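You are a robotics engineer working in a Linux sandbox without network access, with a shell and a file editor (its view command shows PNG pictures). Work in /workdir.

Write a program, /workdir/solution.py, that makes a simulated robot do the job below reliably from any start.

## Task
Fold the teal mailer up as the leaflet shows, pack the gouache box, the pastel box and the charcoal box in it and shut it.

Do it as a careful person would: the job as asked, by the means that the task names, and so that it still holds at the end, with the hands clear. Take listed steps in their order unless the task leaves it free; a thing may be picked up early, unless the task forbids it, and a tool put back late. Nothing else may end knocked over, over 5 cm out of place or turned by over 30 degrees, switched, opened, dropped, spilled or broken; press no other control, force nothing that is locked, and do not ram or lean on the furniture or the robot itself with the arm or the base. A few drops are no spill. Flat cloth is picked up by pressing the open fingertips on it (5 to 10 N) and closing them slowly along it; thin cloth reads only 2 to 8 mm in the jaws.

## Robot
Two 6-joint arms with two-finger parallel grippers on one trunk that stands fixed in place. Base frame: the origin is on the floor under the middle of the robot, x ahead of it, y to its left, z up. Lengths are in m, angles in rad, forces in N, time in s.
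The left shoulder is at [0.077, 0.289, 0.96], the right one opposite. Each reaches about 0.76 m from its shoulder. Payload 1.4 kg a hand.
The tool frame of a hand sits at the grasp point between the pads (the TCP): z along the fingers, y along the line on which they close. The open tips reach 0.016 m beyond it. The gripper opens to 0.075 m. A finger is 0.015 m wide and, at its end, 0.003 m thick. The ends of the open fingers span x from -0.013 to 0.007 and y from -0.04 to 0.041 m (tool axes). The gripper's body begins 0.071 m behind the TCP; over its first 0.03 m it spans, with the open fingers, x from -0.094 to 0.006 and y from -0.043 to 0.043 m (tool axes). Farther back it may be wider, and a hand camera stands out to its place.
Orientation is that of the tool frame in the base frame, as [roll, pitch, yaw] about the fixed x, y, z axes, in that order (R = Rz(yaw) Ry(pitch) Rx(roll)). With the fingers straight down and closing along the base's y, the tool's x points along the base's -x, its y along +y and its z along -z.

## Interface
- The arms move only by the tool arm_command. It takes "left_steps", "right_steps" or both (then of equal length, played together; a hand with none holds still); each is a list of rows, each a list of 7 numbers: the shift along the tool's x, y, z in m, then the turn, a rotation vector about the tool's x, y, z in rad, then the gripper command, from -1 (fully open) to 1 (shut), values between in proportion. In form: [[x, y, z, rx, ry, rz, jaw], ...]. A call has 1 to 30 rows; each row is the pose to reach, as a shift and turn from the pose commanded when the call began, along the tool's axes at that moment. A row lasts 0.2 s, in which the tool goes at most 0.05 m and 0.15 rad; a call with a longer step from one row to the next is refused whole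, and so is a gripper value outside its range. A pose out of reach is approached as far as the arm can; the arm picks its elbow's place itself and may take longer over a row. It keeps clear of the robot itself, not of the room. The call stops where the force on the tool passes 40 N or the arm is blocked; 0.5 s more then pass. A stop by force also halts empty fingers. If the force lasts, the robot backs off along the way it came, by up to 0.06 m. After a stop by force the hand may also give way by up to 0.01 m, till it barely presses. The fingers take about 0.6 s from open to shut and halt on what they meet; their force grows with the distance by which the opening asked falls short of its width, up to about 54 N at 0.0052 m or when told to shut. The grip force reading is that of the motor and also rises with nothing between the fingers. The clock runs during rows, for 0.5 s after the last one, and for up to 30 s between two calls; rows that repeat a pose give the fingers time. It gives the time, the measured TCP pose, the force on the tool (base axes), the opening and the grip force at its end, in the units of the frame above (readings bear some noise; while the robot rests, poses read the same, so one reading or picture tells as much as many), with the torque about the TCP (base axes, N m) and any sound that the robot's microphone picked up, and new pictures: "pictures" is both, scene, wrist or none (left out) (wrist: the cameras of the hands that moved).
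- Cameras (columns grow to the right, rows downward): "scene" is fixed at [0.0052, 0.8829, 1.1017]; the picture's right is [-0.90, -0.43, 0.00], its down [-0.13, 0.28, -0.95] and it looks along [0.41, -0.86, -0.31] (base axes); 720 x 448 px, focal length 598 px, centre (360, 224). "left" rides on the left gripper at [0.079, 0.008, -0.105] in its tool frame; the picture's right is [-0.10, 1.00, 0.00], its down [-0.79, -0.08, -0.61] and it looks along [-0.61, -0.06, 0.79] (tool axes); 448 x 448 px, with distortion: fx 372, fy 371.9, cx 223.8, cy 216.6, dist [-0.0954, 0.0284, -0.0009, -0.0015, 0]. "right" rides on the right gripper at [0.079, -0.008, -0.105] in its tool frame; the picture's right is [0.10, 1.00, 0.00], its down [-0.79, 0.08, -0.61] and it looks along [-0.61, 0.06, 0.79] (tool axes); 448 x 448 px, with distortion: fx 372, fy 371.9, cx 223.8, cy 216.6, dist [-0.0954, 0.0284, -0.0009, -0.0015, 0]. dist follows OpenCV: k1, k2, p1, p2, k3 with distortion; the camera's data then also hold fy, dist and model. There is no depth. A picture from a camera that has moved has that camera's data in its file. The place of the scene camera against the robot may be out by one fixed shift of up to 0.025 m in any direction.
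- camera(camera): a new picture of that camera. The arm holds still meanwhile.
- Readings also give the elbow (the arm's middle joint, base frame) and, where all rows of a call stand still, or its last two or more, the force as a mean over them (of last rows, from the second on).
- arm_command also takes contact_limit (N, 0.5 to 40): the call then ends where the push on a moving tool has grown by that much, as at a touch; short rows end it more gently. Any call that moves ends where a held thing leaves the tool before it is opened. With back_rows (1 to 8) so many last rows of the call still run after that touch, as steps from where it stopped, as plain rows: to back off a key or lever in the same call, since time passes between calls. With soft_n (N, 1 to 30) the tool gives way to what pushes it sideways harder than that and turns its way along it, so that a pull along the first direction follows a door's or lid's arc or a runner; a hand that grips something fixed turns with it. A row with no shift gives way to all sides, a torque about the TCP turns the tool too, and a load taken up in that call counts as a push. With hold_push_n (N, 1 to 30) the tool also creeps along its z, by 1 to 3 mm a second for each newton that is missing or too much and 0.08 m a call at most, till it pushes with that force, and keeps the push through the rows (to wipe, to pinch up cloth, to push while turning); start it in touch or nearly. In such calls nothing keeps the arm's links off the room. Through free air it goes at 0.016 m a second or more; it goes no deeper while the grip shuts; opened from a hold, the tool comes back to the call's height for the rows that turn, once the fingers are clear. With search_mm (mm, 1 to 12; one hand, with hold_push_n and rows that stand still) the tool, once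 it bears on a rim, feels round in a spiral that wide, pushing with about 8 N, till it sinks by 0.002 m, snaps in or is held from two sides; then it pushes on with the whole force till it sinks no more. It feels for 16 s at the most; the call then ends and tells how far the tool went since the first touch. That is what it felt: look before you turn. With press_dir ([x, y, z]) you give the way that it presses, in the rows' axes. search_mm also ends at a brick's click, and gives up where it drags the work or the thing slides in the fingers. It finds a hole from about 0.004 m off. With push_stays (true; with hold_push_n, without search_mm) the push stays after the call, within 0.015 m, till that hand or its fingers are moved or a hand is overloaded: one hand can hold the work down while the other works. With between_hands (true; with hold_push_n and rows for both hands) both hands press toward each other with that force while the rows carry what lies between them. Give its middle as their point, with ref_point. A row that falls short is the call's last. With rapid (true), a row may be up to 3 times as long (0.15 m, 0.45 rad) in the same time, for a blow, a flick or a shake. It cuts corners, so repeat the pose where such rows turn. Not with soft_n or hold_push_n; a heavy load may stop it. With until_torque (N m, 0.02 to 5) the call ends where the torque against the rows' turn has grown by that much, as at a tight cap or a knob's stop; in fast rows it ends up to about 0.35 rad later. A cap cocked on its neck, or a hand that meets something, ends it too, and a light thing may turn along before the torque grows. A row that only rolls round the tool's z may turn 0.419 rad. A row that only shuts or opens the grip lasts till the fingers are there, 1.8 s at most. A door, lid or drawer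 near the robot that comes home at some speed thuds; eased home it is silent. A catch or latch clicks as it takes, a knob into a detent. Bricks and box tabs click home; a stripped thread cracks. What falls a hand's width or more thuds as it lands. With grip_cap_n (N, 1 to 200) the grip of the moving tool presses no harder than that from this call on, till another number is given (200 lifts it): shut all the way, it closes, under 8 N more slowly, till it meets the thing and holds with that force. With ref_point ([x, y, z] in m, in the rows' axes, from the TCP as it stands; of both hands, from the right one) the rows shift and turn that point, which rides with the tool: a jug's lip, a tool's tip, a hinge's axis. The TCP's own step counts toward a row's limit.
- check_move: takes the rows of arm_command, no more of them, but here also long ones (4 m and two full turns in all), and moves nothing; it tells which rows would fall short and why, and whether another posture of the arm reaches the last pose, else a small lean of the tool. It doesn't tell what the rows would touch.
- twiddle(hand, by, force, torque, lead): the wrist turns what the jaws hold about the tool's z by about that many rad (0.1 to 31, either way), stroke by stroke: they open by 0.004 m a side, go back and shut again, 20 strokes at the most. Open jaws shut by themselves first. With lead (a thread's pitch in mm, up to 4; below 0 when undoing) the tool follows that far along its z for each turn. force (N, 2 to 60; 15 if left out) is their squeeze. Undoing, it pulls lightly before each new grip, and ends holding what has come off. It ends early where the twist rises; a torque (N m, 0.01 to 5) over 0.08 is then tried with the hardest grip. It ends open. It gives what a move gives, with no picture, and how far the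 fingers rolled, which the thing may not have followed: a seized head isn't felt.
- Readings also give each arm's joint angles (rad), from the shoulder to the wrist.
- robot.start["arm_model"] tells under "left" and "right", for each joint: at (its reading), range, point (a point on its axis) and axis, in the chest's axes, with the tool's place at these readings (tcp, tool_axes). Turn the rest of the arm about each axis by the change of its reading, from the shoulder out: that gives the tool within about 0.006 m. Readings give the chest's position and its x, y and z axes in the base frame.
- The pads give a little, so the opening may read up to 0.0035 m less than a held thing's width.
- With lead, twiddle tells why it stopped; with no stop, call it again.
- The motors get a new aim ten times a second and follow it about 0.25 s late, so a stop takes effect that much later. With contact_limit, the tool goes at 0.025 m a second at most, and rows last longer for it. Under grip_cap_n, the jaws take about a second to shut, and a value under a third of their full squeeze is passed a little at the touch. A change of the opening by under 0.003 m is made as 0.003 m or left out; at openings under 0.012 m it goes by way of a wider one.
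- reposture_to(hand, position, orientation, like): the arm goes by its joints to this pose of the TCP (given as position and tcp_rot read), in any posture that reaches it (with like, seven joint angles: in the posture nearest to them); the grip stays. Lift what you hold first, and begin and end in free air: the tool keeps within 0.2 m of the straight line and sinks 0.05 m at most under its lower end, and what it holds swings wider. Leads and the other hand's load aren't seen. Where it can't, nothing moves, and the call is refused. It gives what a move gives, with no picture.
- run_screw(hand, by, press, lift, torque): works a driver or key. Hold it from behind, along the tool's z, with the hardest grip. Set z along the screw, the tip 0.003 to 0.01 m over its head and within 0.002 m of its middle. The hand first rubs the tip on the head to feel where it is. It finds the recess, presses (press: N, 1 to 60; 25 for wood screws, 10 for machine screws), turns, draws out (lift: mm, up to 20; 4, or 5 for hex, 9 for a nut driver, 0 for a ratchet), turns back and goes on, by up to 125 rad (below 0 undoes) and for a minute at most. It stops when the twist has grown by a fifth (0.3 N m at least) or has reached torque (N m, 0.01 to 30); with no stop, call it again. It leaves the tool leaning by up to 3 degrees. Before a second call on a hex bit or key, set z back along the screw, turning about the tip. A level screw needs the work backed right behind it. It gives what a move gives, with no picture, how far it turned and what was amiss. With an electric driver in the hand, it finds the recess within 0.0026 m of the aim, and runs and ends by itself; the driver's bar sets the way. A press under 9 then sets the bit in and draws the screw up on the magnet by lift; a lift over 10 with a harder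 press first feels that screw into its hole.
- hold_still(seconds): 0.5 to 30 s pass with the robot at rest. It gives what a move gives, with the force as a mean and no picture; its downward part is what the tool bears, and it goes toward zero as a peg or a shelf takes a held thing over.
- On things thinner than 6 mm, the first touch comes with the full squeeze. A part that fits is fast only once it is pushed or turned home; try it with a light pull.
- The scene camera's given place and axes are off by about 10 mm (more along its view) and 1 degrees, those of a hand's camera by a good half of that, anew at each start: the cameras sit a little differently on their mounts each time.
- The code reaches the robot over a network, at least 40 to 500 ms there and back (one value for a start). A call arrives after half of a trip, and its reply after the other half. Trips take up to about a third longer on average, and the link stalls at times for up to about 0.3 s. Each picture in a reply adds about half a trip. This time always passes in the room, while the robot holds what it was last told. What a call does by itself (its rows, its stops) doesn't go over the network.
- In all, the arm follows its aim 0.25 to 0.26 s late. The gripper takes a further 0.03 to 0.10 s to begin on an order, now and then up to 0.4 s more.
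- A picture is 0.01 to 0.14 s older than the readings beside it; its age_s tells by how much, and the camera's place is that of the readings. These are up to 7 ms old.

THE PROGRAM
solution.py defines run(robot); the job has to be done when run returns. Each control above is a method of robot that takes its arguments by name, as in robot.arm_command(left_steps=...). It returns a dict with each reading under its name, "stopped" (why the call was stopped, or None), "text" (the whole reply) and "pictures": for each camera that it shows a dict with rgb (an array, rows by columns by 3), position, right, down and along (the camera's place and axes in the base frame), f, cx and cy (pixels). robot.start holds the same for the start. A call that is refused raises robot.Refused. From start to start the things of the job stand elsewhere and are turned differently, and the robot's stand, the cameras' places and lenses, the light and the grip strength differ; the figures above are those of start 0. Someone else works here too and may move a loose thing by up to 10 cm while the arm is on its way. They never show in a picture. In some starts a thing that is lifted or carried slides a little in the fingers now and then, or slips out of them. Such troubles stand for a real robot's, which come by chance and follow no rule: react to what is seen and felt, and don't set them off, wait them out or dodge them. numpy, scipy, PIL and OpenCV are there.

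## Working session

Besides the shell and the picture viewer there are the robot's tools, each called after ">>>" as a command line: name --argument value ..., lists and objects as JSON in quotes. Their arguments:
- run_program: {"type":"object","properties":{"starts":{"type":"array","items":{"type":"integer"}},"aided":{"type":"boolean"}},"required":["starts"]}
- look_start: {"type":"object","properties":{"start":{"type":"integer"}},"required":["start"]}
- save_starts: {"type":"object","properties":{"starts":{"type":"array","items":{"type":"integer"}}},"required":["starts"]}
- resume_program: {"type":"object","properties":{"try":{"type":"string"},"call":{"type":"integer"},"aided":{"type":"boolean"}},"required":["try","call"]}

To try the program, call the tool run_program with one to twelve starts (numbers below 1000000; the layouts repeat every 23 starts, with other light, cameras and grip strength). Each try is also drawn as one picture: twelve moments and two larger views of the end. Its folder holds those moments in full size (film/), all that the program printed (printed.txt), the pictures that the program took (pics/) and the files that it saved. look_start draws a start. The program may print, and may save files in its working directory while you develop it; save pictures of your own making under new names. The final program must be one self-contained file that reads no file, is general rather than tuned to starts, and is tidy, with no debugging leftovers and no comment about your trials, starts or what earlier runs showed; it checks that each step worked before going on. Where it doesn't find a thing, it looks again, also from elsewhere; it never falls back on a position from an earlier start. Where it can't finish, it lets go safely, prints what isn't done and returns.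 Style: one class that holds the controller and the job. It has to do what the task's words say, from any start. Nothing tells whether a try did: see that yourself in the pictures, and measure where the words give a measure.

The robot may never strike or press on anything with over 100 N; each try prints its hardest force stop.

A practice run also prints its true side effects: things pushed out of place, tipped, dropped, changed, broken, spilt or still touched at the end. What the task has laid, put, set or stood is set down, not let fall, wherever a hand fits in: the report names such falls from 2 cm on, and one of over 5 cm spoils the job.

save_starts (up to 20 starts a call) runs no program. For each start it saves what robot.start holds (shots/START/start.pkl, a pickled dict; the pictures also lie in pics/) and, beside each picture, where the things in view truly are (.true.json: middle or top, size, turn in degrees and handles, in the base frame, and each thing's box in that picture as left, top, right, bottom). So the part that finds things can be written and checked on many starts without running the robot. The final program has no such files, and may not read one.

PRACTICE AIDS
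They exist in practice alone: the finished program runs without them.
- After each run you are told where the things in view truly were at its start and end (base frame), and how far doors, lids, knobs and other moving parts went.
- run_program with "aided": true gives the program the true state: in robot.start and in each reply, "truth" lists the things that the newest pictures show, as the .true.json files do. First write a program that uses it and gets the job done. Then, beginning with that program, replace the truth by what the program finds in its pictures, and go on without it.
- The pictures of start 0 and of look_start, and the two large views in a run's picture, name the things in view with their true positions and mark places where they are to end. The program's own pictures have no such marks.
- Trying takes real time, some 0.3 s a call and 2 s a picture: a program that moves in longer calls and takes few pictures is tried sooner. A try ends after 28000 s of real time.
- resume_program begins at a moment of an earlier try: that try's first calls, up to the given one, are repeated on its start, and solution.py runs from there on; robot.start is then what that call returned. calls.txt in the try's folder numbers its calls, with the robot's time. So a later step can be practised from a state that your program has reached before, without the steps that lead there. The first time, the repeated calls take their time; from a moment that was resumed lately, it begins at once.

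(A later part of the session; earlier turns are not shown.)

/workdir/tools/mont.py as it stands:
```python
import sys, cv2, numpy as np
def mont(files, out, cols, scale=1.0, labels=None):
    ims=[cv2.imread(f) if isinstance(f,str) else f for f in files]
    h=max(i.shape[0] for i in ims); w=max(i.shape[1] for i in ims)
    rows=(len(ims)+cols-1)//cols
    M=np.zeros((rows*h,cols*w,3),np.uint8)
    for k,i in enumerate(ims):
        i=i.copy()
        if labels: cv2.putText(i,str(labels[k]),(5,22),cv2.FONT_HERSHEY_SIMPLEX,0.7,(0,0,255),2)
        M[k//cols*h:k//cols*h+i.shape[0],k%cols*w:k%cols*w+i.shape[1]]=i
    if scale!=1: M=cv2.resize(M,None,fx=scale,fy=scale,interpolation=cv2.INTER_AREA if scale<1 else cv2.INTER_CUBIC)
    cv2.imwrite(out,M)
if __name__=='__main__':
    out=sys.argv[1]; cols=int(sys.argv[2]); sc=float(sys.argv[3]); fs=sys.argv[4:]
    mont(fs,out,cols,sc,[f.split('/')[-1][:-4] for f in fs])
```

>>> run_program --starts '[1]' --aided true

```text
start 1: the program ran to its end; ended at 26 s after 17 calls; force stops 0; side effects: none; picture: runs/004_start1/film.png
truly, at the start (base frame, m): teal mailer middle [0.419, 0.068, 0.741], turned -85.0 degrees; gouache box middle [0.509, -0.245, 0.748], turned -118.0 degrees; teal mailer inside top [0.423, 0.069, 0.743], turned -85.0 degrees; pastel box middle [0.284, -0.202, 0.748], turned 100.0 degrees; charcoal box middle [0.386, -0.265, 0.748], turned -82.0 degrees; teal mailer front wall middle [0.328, 0.06, 0.741], turned to 0.0 degrees (shut 90.0, open 0.0); teal mailer right inner wall middle [0.439, -0.136, 0.741], turned to 0.0 degrees (shut 90.0, open 0.0); teal mailer right front ear middle [0.34, -0.061, 0.741], turned to -0.0 degrees (shut 90.0, open 0.0); teal mailer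 right wall top middle [0.435, -0.1, 0.741], turned to 0.0 degrees (shut 90.0, open 0.0); teal mailer left front ear middle [0.317, 0.18, 0.741], turned to -0.0 degrees (shut 90.0, open 0.0); teal mailer right outer wall middle [0.432, -0.063, 0.741], turned to -0.0 degrees (shut 90.0, open 0.0); teal mailer left outer wall middle [0.407, 0.2, 0.741], turned to -0.0 degrees (shut 90.0, open 0.0); teal mailer right back ear middle [0.522, -0.044, 0.741], turned to 0.0 degrees (shut 90.0, open 0.0); teal mailer left wall top middle [0.404, 0.236, 0.741], turned to 0.0 degrees (shut 90.0, open 0.0); teal mailer back wall middle [0.512, 0.077, 0.741], turned to -0.0 degrees (shut 90.0, open 0.0); leaflet middle [0.694, -0.328, 0.873], turned -90.0 degrees
truly, at the end (base frame, m): teal mailer middle [0.419, 0.068, 0.741], turned -85.0 degrees; gouache box middle [0.509, -0.245, 0.748], turned -118.0 degrees; teal mailer inside top [0.423, 0.069, 0.743], turned -85.0 degrees; pastel box middle [0.284, -0.202, 0.748], turned 100.0 degrees; charcoal box middle [0.386, -0.265, 0.748], turned -82.0 degrees; teal mailer front wall middle [0.328, 0.06, 0.741], turned to 0.0 degrees (shut 90.0, open 0.0); teal mailer right front ear middle [0.34, -0.061, 0.741], turned to -0.0 degrees (shut 90.0, open 0.0); leaflet middle [0.694, -0.328, 0.873], turned -90.0 degrees; teal mailer left front ear middle [0.317, 0.18, 0.741], turned to -0.0 degrees (shut 90.0, open 0.0); teal mailer right outer wall middle [0.432, -0.063, 0.741], turned to -0.0 degrees (shut 90.0, open 0.0); teal mailer left outer wall middle [0.407, 0.2, 0.741], turned to -0.0 degrees (shut 90.0, open 0.0); teal mailer right inner wall middle [0.439, -0.136, 0.741], turned to 0.0 degrees (shut 90.0, open 0.0);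 teal mailer right wall top middle [0.435, -0.1, 0.741], turned to 0.0 degrees (shut 90.0, open 0.0); teal mailer left wall top middle [0.404, 0.236, 0.741], turned to 0.0 degrees (shut 90.0, open 0.0); teal mailer left inner wall middle [0.4, 0.272, 0.741], turned to 0.0 degrees (shut 90.0, open 0.0); teal mailer back wall middle [0.512, 0.077, 0.741], turned to -0.0 degrees (shut 90.0, open 0.0)
truly, parts that move: teal mailer front wall turns from 90 (shut) to 0 (open) degrees: 0 at the start, 0 to 0 on the way, 0 at the end; teal mailer right inner wall turns from 90 (shut) to 0 (open) degrees: 0 at the start, 0 to 0 on the way, 0 at the end; teal mailer right front ear turns from 90 (shut) to 0 (open) degrees: -0 at the start, -0 to -0 on the way, -0 at the end; teal mailer right wall top turns from 90 (shut) to 0 (open) degrees: 0 at the start, 0 to 0 on the way, 0 at the end; teal mailer left front ear turns from 90 (shut) to 0 (open) degrees: -0 at the start, -0 to -0 on the way, -0 at the end; teal mailer right outer wall turns from 90 (shut) to 0 (open) degrees: -0 at the start, -0 to -0 on the way, -0 at the end; teal mailer left outer wall turns from 90 (shut) to 0 (open) degrees: -0 at the start, -0 to -0 on the way, -0 at the end; teal mailer right back ear turns from 90 (shut) to 0 (open) degrees: 0 at the start, 0 to 0 on the way, 0 at the end
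': [0.152, 0.091], 'yaw': -85.0}, {'name': 'pastel box', 'centre': [0.284, -0.202, 0.748], 'size': [0.1, 0.048, 0.017], 'yaw': 100.0, 'tilt': 0, 'foot_top_z': [0.74, 0.757]}, {'name': 'charcoal box', 'centre': [0.386, -0.265, 0.748], 'size': [0.125, 0.032, 0.016], 'yaw': -82.0, 'tilt': 0, 'foot_top_z': [0.74, 0.756]}, {'name': 'teal mailer front wall', 'centre': [0.328, 0.06, 0.741], 'moves': 'turns', 'axis': [-0.09, 1.0, 0.0], 'pivot': [0.361, 0.063, 0.741], 'now': 0.0, 'shut_open': [90.0, 0.0]}, {'name': 'teal mailer right front ear', 'centre': [0.34, -0.061, 0.741], 'handles': [[0.346, -0.081, 0.741]], 'moves': 'turns', 'axis': [-1.0, -0.09, 0.0], 'pivot': [0.335, -0.035, 0.741], 'now': -0.0, 'shut_open': [90.0, 0.0]}, {'name': 'leaflet', 'centre': [0.694, -0.328, 0.873], 'size': [0.42, 0.193, 0.265], 'yaw': -90.0, 'tilt': 0, 'foot_top_z': [0.74, 1.005]}, {'name': 'teal mailer left front ear', 'centre': [0.317, 0.18, 0.741], 'handles': [[0.319, 0.201, 0.741]], 'moves': 'turns', 'axis': [1.0, 0.09, 0.0], 'pivot': [0.318, 0.154, 0.741], 'now': -0.0, 'shut_open': [90.0, 0.0]}, {'name': 'teal mailer right outer wall', 'centre': [0.432, -0.063, 0.741], 'moves': 'turns', 'axis': [-1.0, -0.09, 0.0], 'pivot': [0.429, -0.03, 0.741], 'now': -0.0, 'shut_open': [90.0, 0.0]}, {'name': 'teal mailer left outer wall', 'centre': [0.407, 0.2, 0.741], 'moves': 'turns', 'axis': [1.0, 0.09, 0.0], 'pivot': [0.41, 0.166, 0.741], 'now': -0.0, 'shut_open': [90.0, 0.0]}, {'name': 'teal mailer right inner wall', 'centre': [0.439, -0.136, 0.741], 'handles': [[0.441, -0.161, 0.741]], 'moves': 'turns', 'axis': [-1.0, -0.09, 0.0], 'pivot': [0.436, -0.103, 0.741], 'now': 0.0, 'shut_open': [90.0, 0.0]}, {'name': 'teal mailer right wall top', 'centre': [0.435, -0.1, 0.741], 'moves': 'turns', 'axis': [-1.0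, -0.09, 0.0], 'pivot': [0.435, -0.096, 0.741], 'now': 0.0, 'shut_open': [90.0, 0.0]}, {'name': 'teal mailer left wall top', 'centre': [0.404, 0.236, 0.741], 'moves': 'turns', 'axis': [1.0, 0.09, 0.0], 'pivot': [0.404, 0.233, 0.741], 'now': 0.0, 'shut_open': [90.0, 0.0]}, {'name': 'teal mailer left inner wall', 'centre': [0.4, 0.272, 0.741], 'handles': [[0.398, 0.298, 0.741]], 'moves': 'turns', 'axis': [1.0, 0.09, 0.0], 'pivot': [0.403, 0.24, 0.741], 'now': 0.0, 'shut_open': [90.0, 0.0]}, {'name': 'teal mailer back wall', 'centre': [0.512, 0.077, 0.741], 'moves': 'turns', 'axis': [0.09, -1.0, 0.0], 'pivot': [0.478, 0.074, 0.741], 'now': -0.0, 'shut_open': [90.0, 0.0]}], 'pictures': {}}
```

```bash
cd /workdir; ls -R runs/004_start1 | head -60; cut -c1-420 runs/004_start1/printed.txt | grep -v "^right_\|^chest\|elbow" | head -90; cat runs/004_start1/calls.txt | cut -c1-200 | head -5
```

```text
runs/004_start1:
calls.txt
film
film.png
log.pkl
pics
printed.txt
solution.py

runs/004_start1/film:
00_0s.png
01_0s.png
02_6s.png
03_6s.png
04_12s.png
05_12s.png
06_19s.png
07_19s.png
08_22s.png
09_22s.png
10_26s.png
11_26s.png

runs/004_start1/pics:
000_left.json
000_left.png
000_right.json
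000_right.png
000_scene.json
000_scene.png
001_left.json
001_left.png
002_right.json
002_right.png
003_left.json
003_left.png
004_left.json
004_left.png
005_left.json
005_left.png
007_left.json
007_left.png
008_left.json
008_left.png
009_left.json
009_left.png
011_left.json
011_left.png
012_left.json
012_left.png
013_right.json
013_right.png
015_right.json
015_right.png
016_left.json
016_left.png
017_left.json
017_left.png
017_scene.json
017_scene.png
/workdir/runs/004_start1 ['.link', 'solution.py', 'printed.txt', 'pics'] ['Refused', 'start']
time: 1.1
left_position: [0.2956, 0.0457, 0.9908]
left_tcp_rot: [-3.14, -0.089, 3.14]
left_ft_force: [-2.7, 2.0, -1.0]
left_wrist_torque: [0.0, -0.03, -0.03]
left_gripper_width: 0.075
left_grasp_force: 0.1
left_joint angles: [0.714, 0.487, 0.0, 1.192, 1.529, 1.511, 0.709]
left hand out of reach, approached as far as the arm can: row 2 (row 2: joint 4 at its end (1 is at the shoulder); short by 0.017 m and 0.052 rad)
left joints allow a turn about the tool's z of: [0.175, -1.222]
left t 1.1 cmd [0.38 0.1  1.05] err [-84.4 -54.3 -59.2] [ -0.1044 -19.9006  -0.0665] [-2.7, 2.0, -1.0] None
taken dict_keys(['stopped', 'text', 'taken', 'truth', 'pictures', 'cmd'])
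left t 2.8 cmd [0.42 0.07 0.95] err [-95.2 -36.7   5.2] [ -0.374  -26.0042   0.053 ] [-3.0, 3.3, -2.0] None
left t 3.9 cmd [0.52 0.07 0.92] err [-191.6  -36.7   35.9] [ -0.5892 -26.2903   0.1383] [-2.0, 0.6, -1.6] None
left t 6.0 cmd [0.35 0.07 0.88] err [-156.3  -37.6  -35.9] [ -0.454  -26.1182  -0.0383] [3.7, -2.6, 0.3] None
left t 7.8 cmd [0.42 0.2  0.88] err [-164.8  -38.1   -6.9] [ -0.5594 -25.7753   0.2638] [5.2, -3.6, -0.1] None
left t 10.3 cmd [ 0.42 -0.03  0.88] err [-164.8  -36.8   -1. ] [ -0.6691 -26.2896   0.0472] [-5.3, 7.2, -0.7] None
left t 12.2 cmd [0.58 0.08 0.88] err [-225.   -74.6   44.1] [ -1.3965 -26.6895   0.4564] [-10.0, 6.2, -2.0] None
left t 14.6 cmd [0.4  0.1  0.85] err [-196.   -73.8  -34.2] [ -0.5756 -26.1271  -0.0487] [2.6, -3.5, -0.2] None
left t 16.8 cmd [0.4  0.1  0.85] err [-196.4  -73.5  -33.7] [ -0.5757 -26.0125  -0.0481] [-1.0, 0.3, 0.2] None
time: 16.8
left_position: [0.2036, 0.0265, 0.8163]
left_tcp_rot: [-3.131, 0.454, -3.14]
left_ft_force: [-1.0, 0.3, 0.2]
left_mean force: [0.09, 0.55, -0.28]
left_wrist_torque: [0.0, 0.01, 0.02]
left_gripper_width: 0.0
left_grasp_force: 43.6
left_joint angles: [1.187, 0.241, 0.0, 2.25, 0.461, 1.984, 1.145]
left joints allow a turn about the tool's z of: [0.524, -0.524]
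right t 18.6 cmd [ 0.45 -0.3   1.  ] err [-0.1  1.2 -1. ] [-0.0829  0.3628 -0.0043] [6.3, -0.4, 3.5] None
right t 20.3 cmd [ 0.52 -0.33  0.95] err [-1.   0.4  0.9] [-0.1866  0.0192 -0.1782] [-3.0, 1.7, 0.6] None
left t 21.4 cmd [0.4  0.1  0.78] err [-190.7  -75.6   26.8] [ -0.9035 -26.3012   0.1397] [-0.4, 1.9, 1.0] None
left t 22.5 cmd [0.4  0.1  0.72] err [-190.7  -75.6   86.8] [ -0.9035 -26.3012   0.1397] [-0.1, 0.1, 0.3] None
time: 22.5
left_position: [0.2093, 0.0244, 0.8068]
left_tcp_rot: [-3.124, 0.459, -3.135]
left_ft_force: [-0.1, 0.1, 0.3]
left_wrist_torque: [-0.01, -0.01, 0.0]
left_gripper_width: 0.0
left_grasp_force: 43.5
left_joint angles: [1.171, 0.276, 0.0, 2.257, 0.407, 1.984, 1.133]
left hand out of reach, approached as far as the arm can: row 1 (row 1: the arm would meet the robot's body; short by 0.02 m and 0.0 rad)
left joints allow a turn about the tool's z of: [0.349, -0.349]
left t 24.3 cmd [0.4  0.1  0.72] err [-190.7  -75.5   86.8] [ -0.9035 -26.3012   0.1397] [-0.9, 0.5, 0.5] None
time: 24.3
left_position: [0.2093, 0.0245, 0.8068]
left_tcp_rot: [-3.124, 0.459, -3.135]
left_ft_force: [-0.9, 0.5, 0.5]
left_mean force: [-0.43, -0.11, 0.63]
left_wrist_torque: [-0.02, 0.01, 0.01]
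left_gripper_width: 0.0
left_grasp_force: 43.6
left_joint angles: [1.171, 0.276, 0.0, 2.257, 0.407, 1.984, 1.133]
left joints allow a turn about the tool's z of: [0.349, -0.349]
left t 26.1 cmd [0.4  0.1  0.77] err [-212.4  -72.5   76.9] [ -0.4071 -25.8406  -0.0084] [0.7, 0.2, 0.0] None
time: 26.1
left_position: [0.1876, 0.0275, 0.8469]
left_tcp_rot: [-3.134, 0.451, -3.14]
left_ft_force: [0.7, 0.2, 0.0]
left_mean force: [0.77, 0.19, -1.5]
left_wrist_torque: [0.03, 0.01, -0.01]
left_gripper_width: 0.0
left_grasp_force: 44.0
left_joint angles: [1.236, 0.154, 0.0, 2.21, 0.616, 1.993, 1.201]
left joints allow a turn about the tool's z of: [1.745, -0.698]
{'stopped': None, 'text': 'left hand would fall short: row 2 (row 2: joint 4 at its end (1 is at the shoulder); short by 0.298 m and 0.0 rad; no clear posture reaches the last pose from here)', 'left hand would fall short': 'row 2 (row 2: joint 4 at its end (1 is at the shoulder); short by 0.298 m and 0.0 rad; no clear posture reaches the last pose from here)', 'truth': [{'name': 'teal mailer', 'centre': [0.419, 0.06
1 1.1 s arm_command
2 1.5 s camera
3 2.8 s arm_command
4 3.9 s arm_command
5 6.0 s arm_command
```

```bash
cd /workdir; P=runs/004_start1/pics; python3 tools/mont.py view/a.png 4 1 $P/001_left.png $P/004_left.png $P/009_left.png $P/012_left.png $P/013_right.png $P/015_right.png $P/016_left.png $P/007_left.png
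```

```text
(no output)
```

View /workdir/view/a.png

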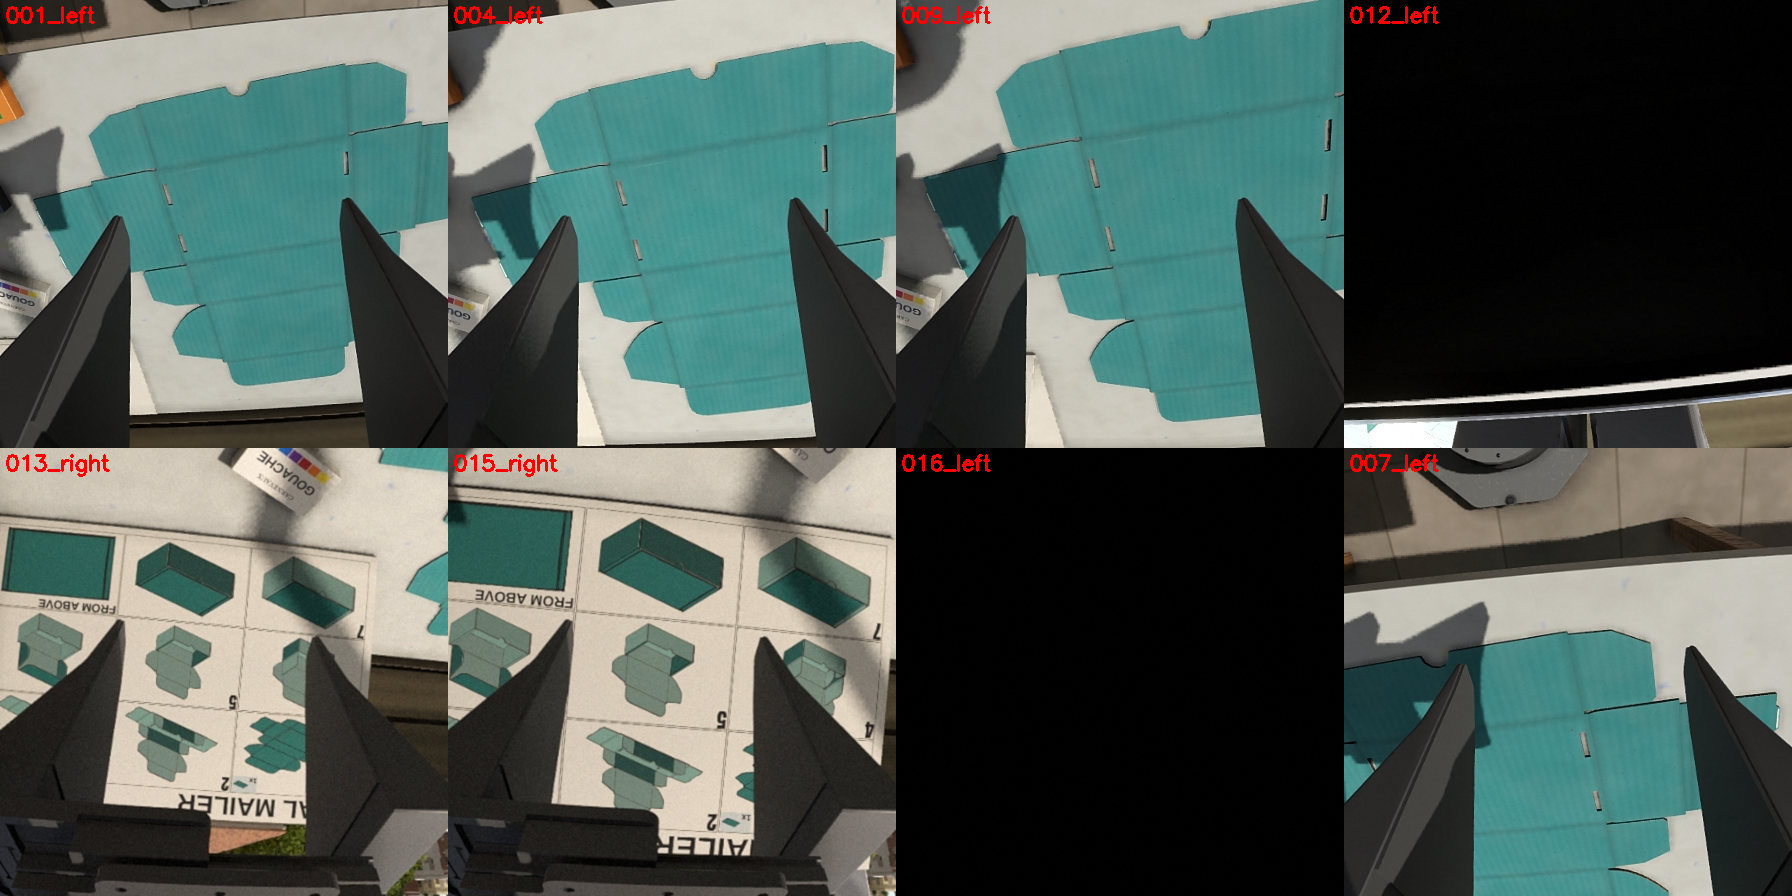

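View /workdir/runs/004_start1/film.png

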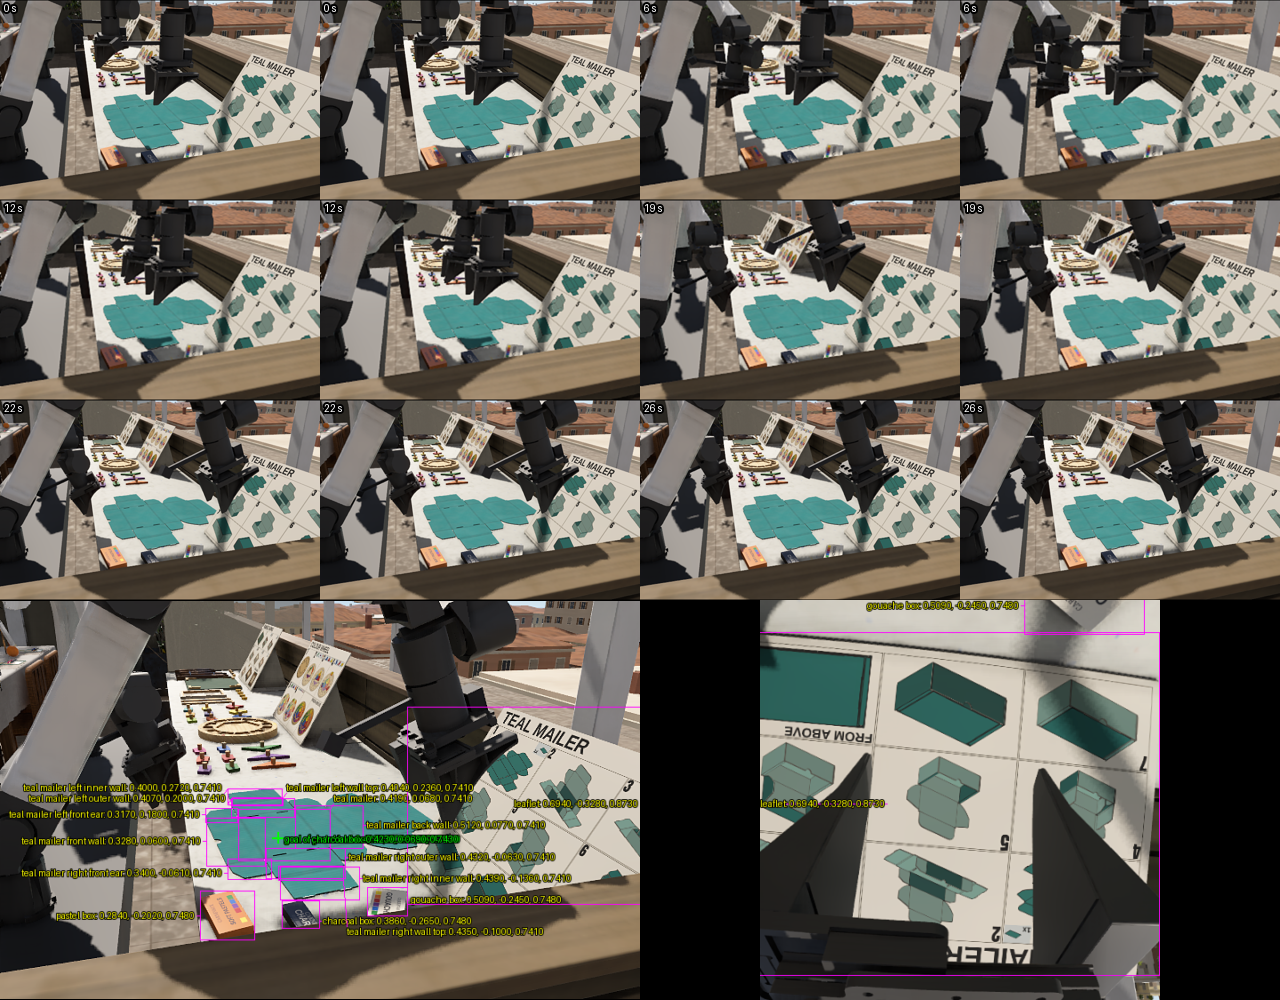

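```bash
cd /workdir; cat > tools/k0.py <<'E'
import pickle, numpy as np
from scipy.spatial.transform import Rotation as Rot
np.set_printoptions(precision=4, suppress=True, linewidth=160)
def fk(m,q,full=False):
    R=np.eye(3); p=np.zeros(3); pts=[]; ax=[]
    for i in range(7):
        a=np.array(m['axis'][i]); c=np.array(m['point'][i])
        pts.append(R@c+p); ax.append(R@a)
        if np.linalg.norm(a)<.5: continue
        Ri=Rot.from_rotvec(a/np.linalg.norm(a)*(q[i]-m['at'][i])).as_matrix()
        p=p+R@(c-Ri@c); R=R@Ri
    out=(R@np.array(m['tcp'])+p, R@np.array(m['tool_axes']).T)
    return out+(np.array(pts),np.array(ax)) if full else out
for i in [0,1,2,5]:
  s=pickle.load(open(f'shots/{i}/start.pkl','rb'))
  for h in ['left','right']:
    p,R,pts,ax=fk(s['arm_model'][h],[0,0,0,np.pi/2,np.pi/2,np.pi/2,0],True)
    if i==0: print(h,p,'\n',R,'\n',np.c_[pts,ax])
    else: print(h,p,pts[4])
L=pickle.load(open('runs/004_start1/log.pkl','rb'))
for r in L:
    if 'left_position' not in r: continue
    for h in ['left']:
        p,R=fk(L[0]['arm_model'][h],r[h+'_joint angles'])
        p=p+r['chest position']
        print((p-r[h+'_position'])*1000, np.degrees(Rot.from_matrix(R@Rot.from_euler('xyz',r[h+'_tcp_rot']).as_matrix().T).as_rotvec()), r['chest position'])
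E
python3 tools/k0.py; python3 -c "
import cv2
a=cv2.imread('runs/004_start1/pics/001_left.png')
cv2.imwrite('view/a.png',cv2.resize(a,None,fx=3,fy=3,interpolation=cv2.INTER_CUBIC))"
```

```text
left [0.281  0.2999 0.0837] 
 [[-1.      0.0001 -0.0001]
 [ 0.0001  1.     -0.0001]
 [-0.     -0.0001 -1.    ]] 
 [[ 0.06    0.3    -0.0409  0.      0.     -1.    ]
 [ 0.08    0.3     0.      0.0001  1.      0.    ]
 [ 0.08    0.3     0.      0.      0.      0.    ]
 [ 0.08    0.3     0.264   0.0001  1.     -0.    ]
 [ 0.325   0.2999  0.3239  0.0001  1.     -0.    ]
 [ 0.3645  0.3     0.2499  1.     -0.0001 -0.    ]
 [ 0.325   0.3     0.2146  0.0001  0.0001  1.    ]]
right [ 0.281  -0.3     0.0837] 
 [[-1.      0.0001 -0.0001]
 [ 0.      1.     -0.    ]
 [ 0.0001 -0.     -1.    ]] 
 [[ 0.06   -0.3    -0.0409  0.      0.      1.    ]
 [ 0.08   -0.3     0.      0.      1.      0.    ]
 [ 0.08   -0.3     0.      0.      0.      0.    ]
 [ 0.08   -0.2999  0.264   0.      1.     -0.    ]
 [ 0.325  -0.3     0.324   0.      1.     -0.    ]
 [ 0.3645 -0.3     0.2499 -1.      0.      0.0001]
 [ 0.325  -0.3     0.2147 -0.0001 -0.     -1.    ]]
left [0.2811 0.3    0.0837] [0.325 0.3   0.324]
right [ 0.281  -0.3     0.0837] [ 0.325  -0.3     0.3241]
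left [0.281  0.3    0.0837] [0.325 0.3   0.324]
right [ 0.281  -0.3     0.0837] [ 0.325 -0.3    0.324]
left [0.281  0.3    0.0837] [0.3249 0.3    0.324 ]
right [ 0.281  -0.3     0.0837] [ 0.325 -0.3    0.324]
[-0.0133  0.3852 -0.0999] [ 0.0882 -0.0253 -0.0181] [0.0001, 0.0001, 0.9601]
[-0.3935 -0.2913  0.2877] [-0.0322  0.0161 -0.0791] [0.0001, 0.0001, 0.9601]
[0.3645 0.0606 0.2123] [ 0.0391 -0.1029  0.0052] [0.0001, 0.0001, 0.9601]
[ 0.2939 -0.1218  0.2278] [ 0.0446 -0.0436 -0.0262] [0.0001, 0.0001, 0.9601]
[ 0.1252  0.0829 -0.0045] [0.0262 0.0383 0.1016] [0.0001, 0.0001, 0.9601]
[-0.1599  0.0788 -0.0039] [-0.0526  0.0604 -0.1397] [0.0001, 0.0001, 0.9601]
[0.6089 0.3082 0.3817] [-0.0312 -0.0733  0.0553] [0.0001, 0.0001, 0.9601]
[0.2806 0.3295 0.423 ] [-0.0276 -0.078   0.0099] [0.0001, 0.0001, 0.9601]
[-0.0299  0.4573 -0.0742] [0.0281 0.0918 0.0762] [0.0001, 0.0001, 0.9601]
[-0.6848  0.2279  0.1163] [ 0.0393  0.103  -0.0601] [0.0001, 0.0001, 0.9601]
[-0.5848  0.3279  0.1163] [ 0.0393  0.103  -0.0601] [0.0001, 0.0001, 0.9601]
[-0.2384  0.5141  0.1163] [0.0392 0.103  0.0545] [0.0001, 0.0001, 0.9601]
[-0.088   0.6649 -0.4988] [0.1147 0.1194 0.0261] [0.0001, 0.0001, 0.9601]
[-0.0881  0.5769 -0.4976] [0.064  0.121  0.1288] [0.0001, 0.0001, 0.9601]
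[-0.0881  0.4769 -0.4976] [0.064  0.121  0.1288] [0.0001, 0.0001, 0.9601]
[-0.4384  0.8079 -0.2935] [0.1662 0.0423 0.035 ] [0.0001, 0.0001, 0.9601]
```

```bash
cd /workdir; cat > dev/kin.py <<'E'
def Rx(a):
    c, s = math.cos(a), math.sin(a)
    return np.array([[1, 0, 0], [0, c, -s], [0, s, c]])


def Ry(a):
    c, s = math.cos(a), math.sin(a)
    return np.array([[c, 0, s], [0, 1, 0], [-s, 0, c]])


def Rz(a):
    c, s = math.cos(a), math.sin(a)
    return np.array([[c, -s, 0], [s, c, 0], [0, 0, 1]])


DOWN = np.diag([-1.0, 1.0, -1.0])
SIDE = {"left": 1.0, "right": -1.0}
SHOULDER_Z, BASE_X, BASE_Y, SHOULDER_OUT = 0.96, 0.06, 0.3, 0.02
UPPER, FORE, FORE_UP, WRIST, HAND, CRANK = 0.264, 0.245, 0.06, 0.074, 0.1662, 0.044
Q_LOW = np.array([-2.58, -1.536, -1.536, -1.536, -1.536, -2.059])
Q_HIGH = np.array([2.58, 2.059, 1.483, 1.536, 1.536, 2.059])


def joints_of(hand, reading):
    """Joint readings as angles about the base's z, y, y, y, x, z, zero with the fingers down."""
    s, q = SIDE[hand], reading
    return np.array([-s * q[0], q[1], q[3] - np.pi / 2, q[4] - np.pi / 2, s * (q[5] - np.pi / 2), s * q[6]])


def chain(hand, q):
    """Points on the six joint axes, the axes, and the tool's place and axes."""
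    p = np.array([BASE_X, SIDE[hand] * BASE_Y, SHOULDER_Z])
    R = np.eye(3)
    links = ((SHOULDER_OUT, 0, 0), (0, 0, UPPER), (FORE, 0, FORE_UP), (0, 0, -WRIST), (0, 0, 0), (-CRANK, 0, -HAND))
    points, axes = [], []
    for turn, axis, angle, link in zip((Rz, Ry, Ry, Ry, Rx, Rz), (2, 1, 1, 1, 0, 2), q, links):
        points.append(p)
        axes.append(R[:, axis])
        R = R @ turn(angle)
        p = p + R @ link
    return np.array(points), np.array(axes), p, R @ DOWN


def solve_arm(hand, p, R):
    """Joint angles for a tool pose, and by how much (rad) they stay inside their ranges."""
    w = p - CRANK * R[:, 0] - HAND * R[:, 2] - (BASE_X, SIDE[hand] * BASE_Y, SHOULDER_Z)
    q0 = math.atan2(w[1], w[0])
    M = Rz(-q0) @ R @ DOWN
    q4 = math.asin(max(-1.0, min(1.0, -M[1, 2])))
    pitch = math.atan2(M[0, 2], M[2, 2])
    q5 = math.atan2(M[1, 0], M[1, 1])
    x = math.hypot(w[0], w[1]) - SHOULDER_OUT + WRIST * math.sin(pitch)
    z = w[2] + WRIST * math.cos(pitch)
    fore, d = math.hypot(FORE, FORE_UP), math.hypot(x, z)
    c = (d * d - UPPER ** 2 - fore ** 2) / (2 * UPPER * fore)
    bend = math.acos(max(-1.0, min(1.0, c)))
    q1 = math.atan2(x, z) - math.atan2(fore * math.sin(bend), UPPER + fore * math.cos(bend))
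    q2 = bend - math.atan2(FORE, FORE_UP)
    q = np.array([q0, q1, q2, pitch - q1 - q2, q4, q5])
    low, high = Q_LOW.copy(), Q_HIGH.copy()
    low[3], high[3] = -1.536 - np.pi / 2, 1.536 - np.pi / 2
    margin = min((q - low).min(), (high - q).min(), (UPPER + fore - d) * 10)
    return q, margin
E
cat > tools/lib.py <<'E'
import math, pickle, json, sys, os, numpy as np, cv2
from scipy.spatial.transform import Rotation as Rot
np.set_printoptions(precision=4, suppress=True, linewidth=170)
exec(open('/workdir/dev/kin.py').read())
def Kd(c):
    K=np.array([[c['f'],0,c['cx']],[0,c.get('fy',c['f']),c['cy']],[0,0,1]]); d=np.array(c.get('dist',np.zeros(5)),float); return K,d
def camRt(c):
    R=np.array([c['right'],c['down'],c['along']],float); u,_,v=np.linalg.svd(R); R=u@v; return R,-R@np.array(c['position'])
def proj(c,P,Rt=None):
    R,t=Rt or camRt(c); K,d=Kd(c)
    return cv2.projectPoints(np.ascontiguousarray(P,float).reshape(-1,1,3),cv2.Rodrigues(R)[0],t,K,d)[0].reshape(-1,2)
def truth(r):
    return {t['name'].replace('teal mailer ',''):t for t in r['truth']}
E
cat > tools/r0.py <<'E'
exec(open('tools/lib.py').read())
L=pickle.load(open('runs/004_start1/log.pkl','rb'))
for r in L[:5]:
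    if 'left_position' in r:
        for h in ['left','right']:
            q=joints_of(h,r[h+'_joint angles']); _,_,p,R=chain(h,q)
            print(p-r[h+'_position'], solve_arm(h,p,R)[0]-q, solve_arm(h,p,R)[1])
T=truth(L[0])['teal mailer']; c0=np.array(T['centre']); R0=Rz(np.radians(T['yaw']))
ims=[]
for k in [1,4]:
    c=L[k]['pictures']['left']
    u,v=np.meshgrid(np.arange(-260,260,.5),np.arange(320,-150,-.5))
    P=np.c_[u.ravel()/1000,v.ravel()/1000,np.full(u.size,.0015)]@R0.T+c0
    m=proj(c,P).reshape(u.shape+(2,)).astype(np.float32)
    im=cv2.remap(c['rgb'][...,::-1],m[...,0],m[...,1],cv2.INTER_CUBIC)
    f=lambda a,b:(int((a+260)*2),int((320-b)*2))
    for a in [-98.4,98.4]: cv2.line(im,f(a,-59),f(a,59),(0,0,255))
    for b in [-59,59,126,241]: cv2.line(im,f(-95,b),f(95,b),(0,0,255))
    ims.append(im)
cv2.imwrite('view/a.png',np.hstack(ims))
E
python3 tools/r0.py
```

```text
[-0.0001  0.0003 -0.0001] [ 0.  0.  0. -0. -0.  0.] 0.16400000000000037
[0.0003 0.0003 0.0002] [-0. -0.  0. -0.  0.  0.] 0.26700000000000024
[-0.0005 -0.0004  0.0002] [ 0. -0.  0. -0.  0.  0.] 0.007000000000001005
[0.0001 0.0004 0.0002] [-0. -0.  0. -0.  0.  0.] 0.26700000000000024
[ 0.0003 -0.      0.0002] [ 0. -0.  0.  0.  0.  0.] 0.009000000000000119
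[ 0.0003 -0.0003  0.0002] [ 0. -0.  0. -0.  0.  0.] 0.2670000000000002
[ 0.0002 -0.0002  0.0002] [-0. -0.  0.  0. -0.  0.] 0.0039999999999997815
[0.0002 0.0004 0.0002] [-0. -0.  0. -0.  0.  0.] 0.26700000000000024
```

View /workdir/view/a.png

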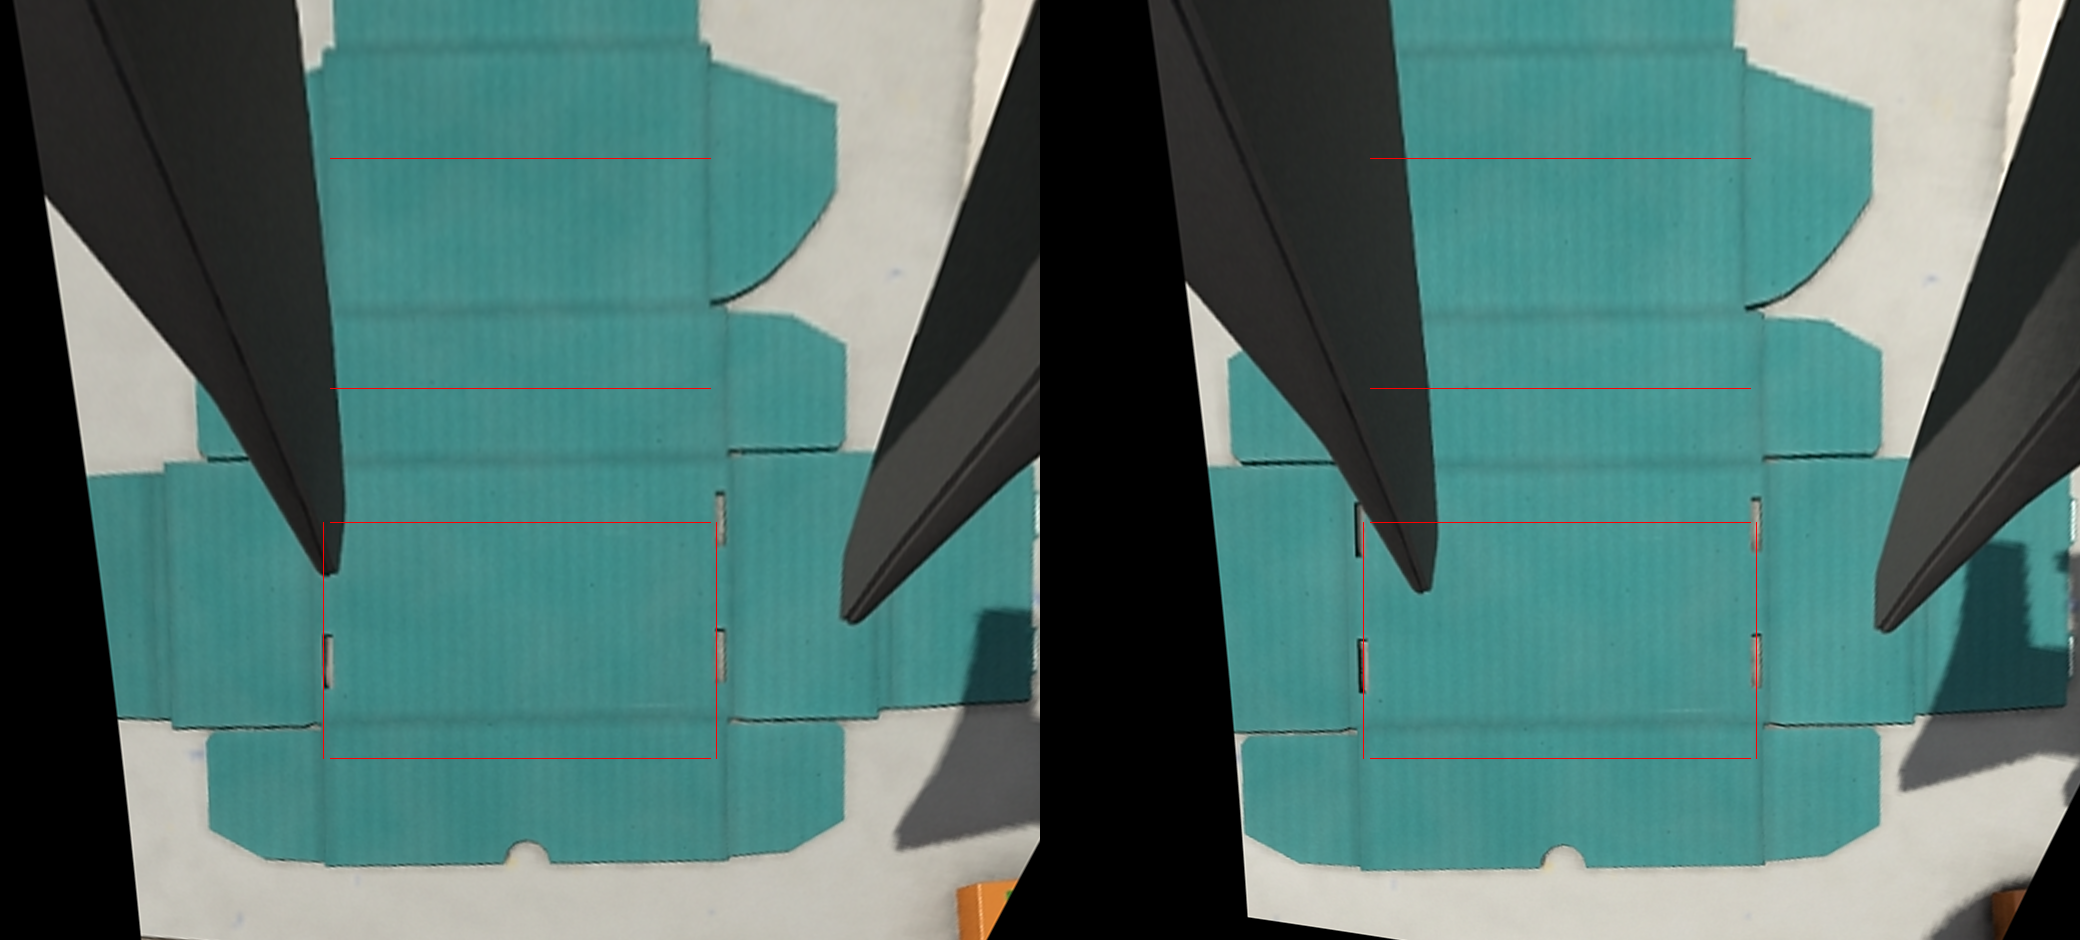

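```bash
cd /workdir; cat > tools/r1.py <<'E'
exec(open('tools/lib.py').read())
L=pickle.load(open('runs/004_start1/log.pkl','rb'))
T=truth(L[0])['teal mailer']; c0=np.array(T['centre']); R0=Rz(np.radians(T['yaw']))
c=L[1]['pictures']['left']
pp=np.array([(326,865,-95,-125.5),(729,859,95,-125.5),(324,48,-87,241),(710,43,87,241),(729,718,96.5,-59),(730,453,96.5,59),(165,463,-165.4,59),(173,728,-165.4,-59),(879,718,165.4,-59),(727,306,95,126)],float)
px=proj(c,np.c_[(pp[:,0]/2-260)/1000,(320-pp[:,1]/2)/1000,np.full(len(pp),.0015)]@R0.T+c0)
K,d=Kd(c); O=np.c_[pp[:,2:]/1000,np.zeros(len(pp))]
ok,rv,t=cv2.solvePnP(O,px,K,d); Rt=(cv2.Rodrigues(rv)[0],t.ravel())
print(proj(c,O,Rt)-px)
S=3.5
u,v=np.meshgrid(np.arange(-170,260,1/S),np.arange(310,-140,-1/S))
m=proj(c,np.c_[u.ravel()/1000,v.ravel()/1000,np.zeros(u.size)],Rt).reshape(u.shape+(2,)).astype(np.float32)
im=cv2.remap(c['rgb'][...,::-1],m[...,0],m[...,1],cv2.INTER_CUBIC)
f=lambda a,b:(int((a+170)*S),int((310-b)*S))
for a in range(-160,260,20):
    for b in range(-140,320,20): cv2.circle(im,f(a,b),2,(0,0,255),-1)
    cv2.putText(im,str(a),f(a-3,-136),0,.5,(0,0,255))
for b in range(-140,320,20): cv2.putText(im,str(b),f(245,b),0,.5,(0,0,255))
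cv2.imwrite('view/a.png',im)
E
python3 tools/r1.py
```

```text
[[ 0.0019 -0.4979]
 [ 0.3093 -0.799 ]
 [-0.0487  0.0981]
 [ 0.2574  0.3754]
 [-0.7941  0.5192]
 [-0.7371 -1.1939]
 [ 0.3798 -0.9996]
 [ 0.011   1.3469]
 [ 0.7738  1.1292]
 [-0.1884  0.0065]]
```

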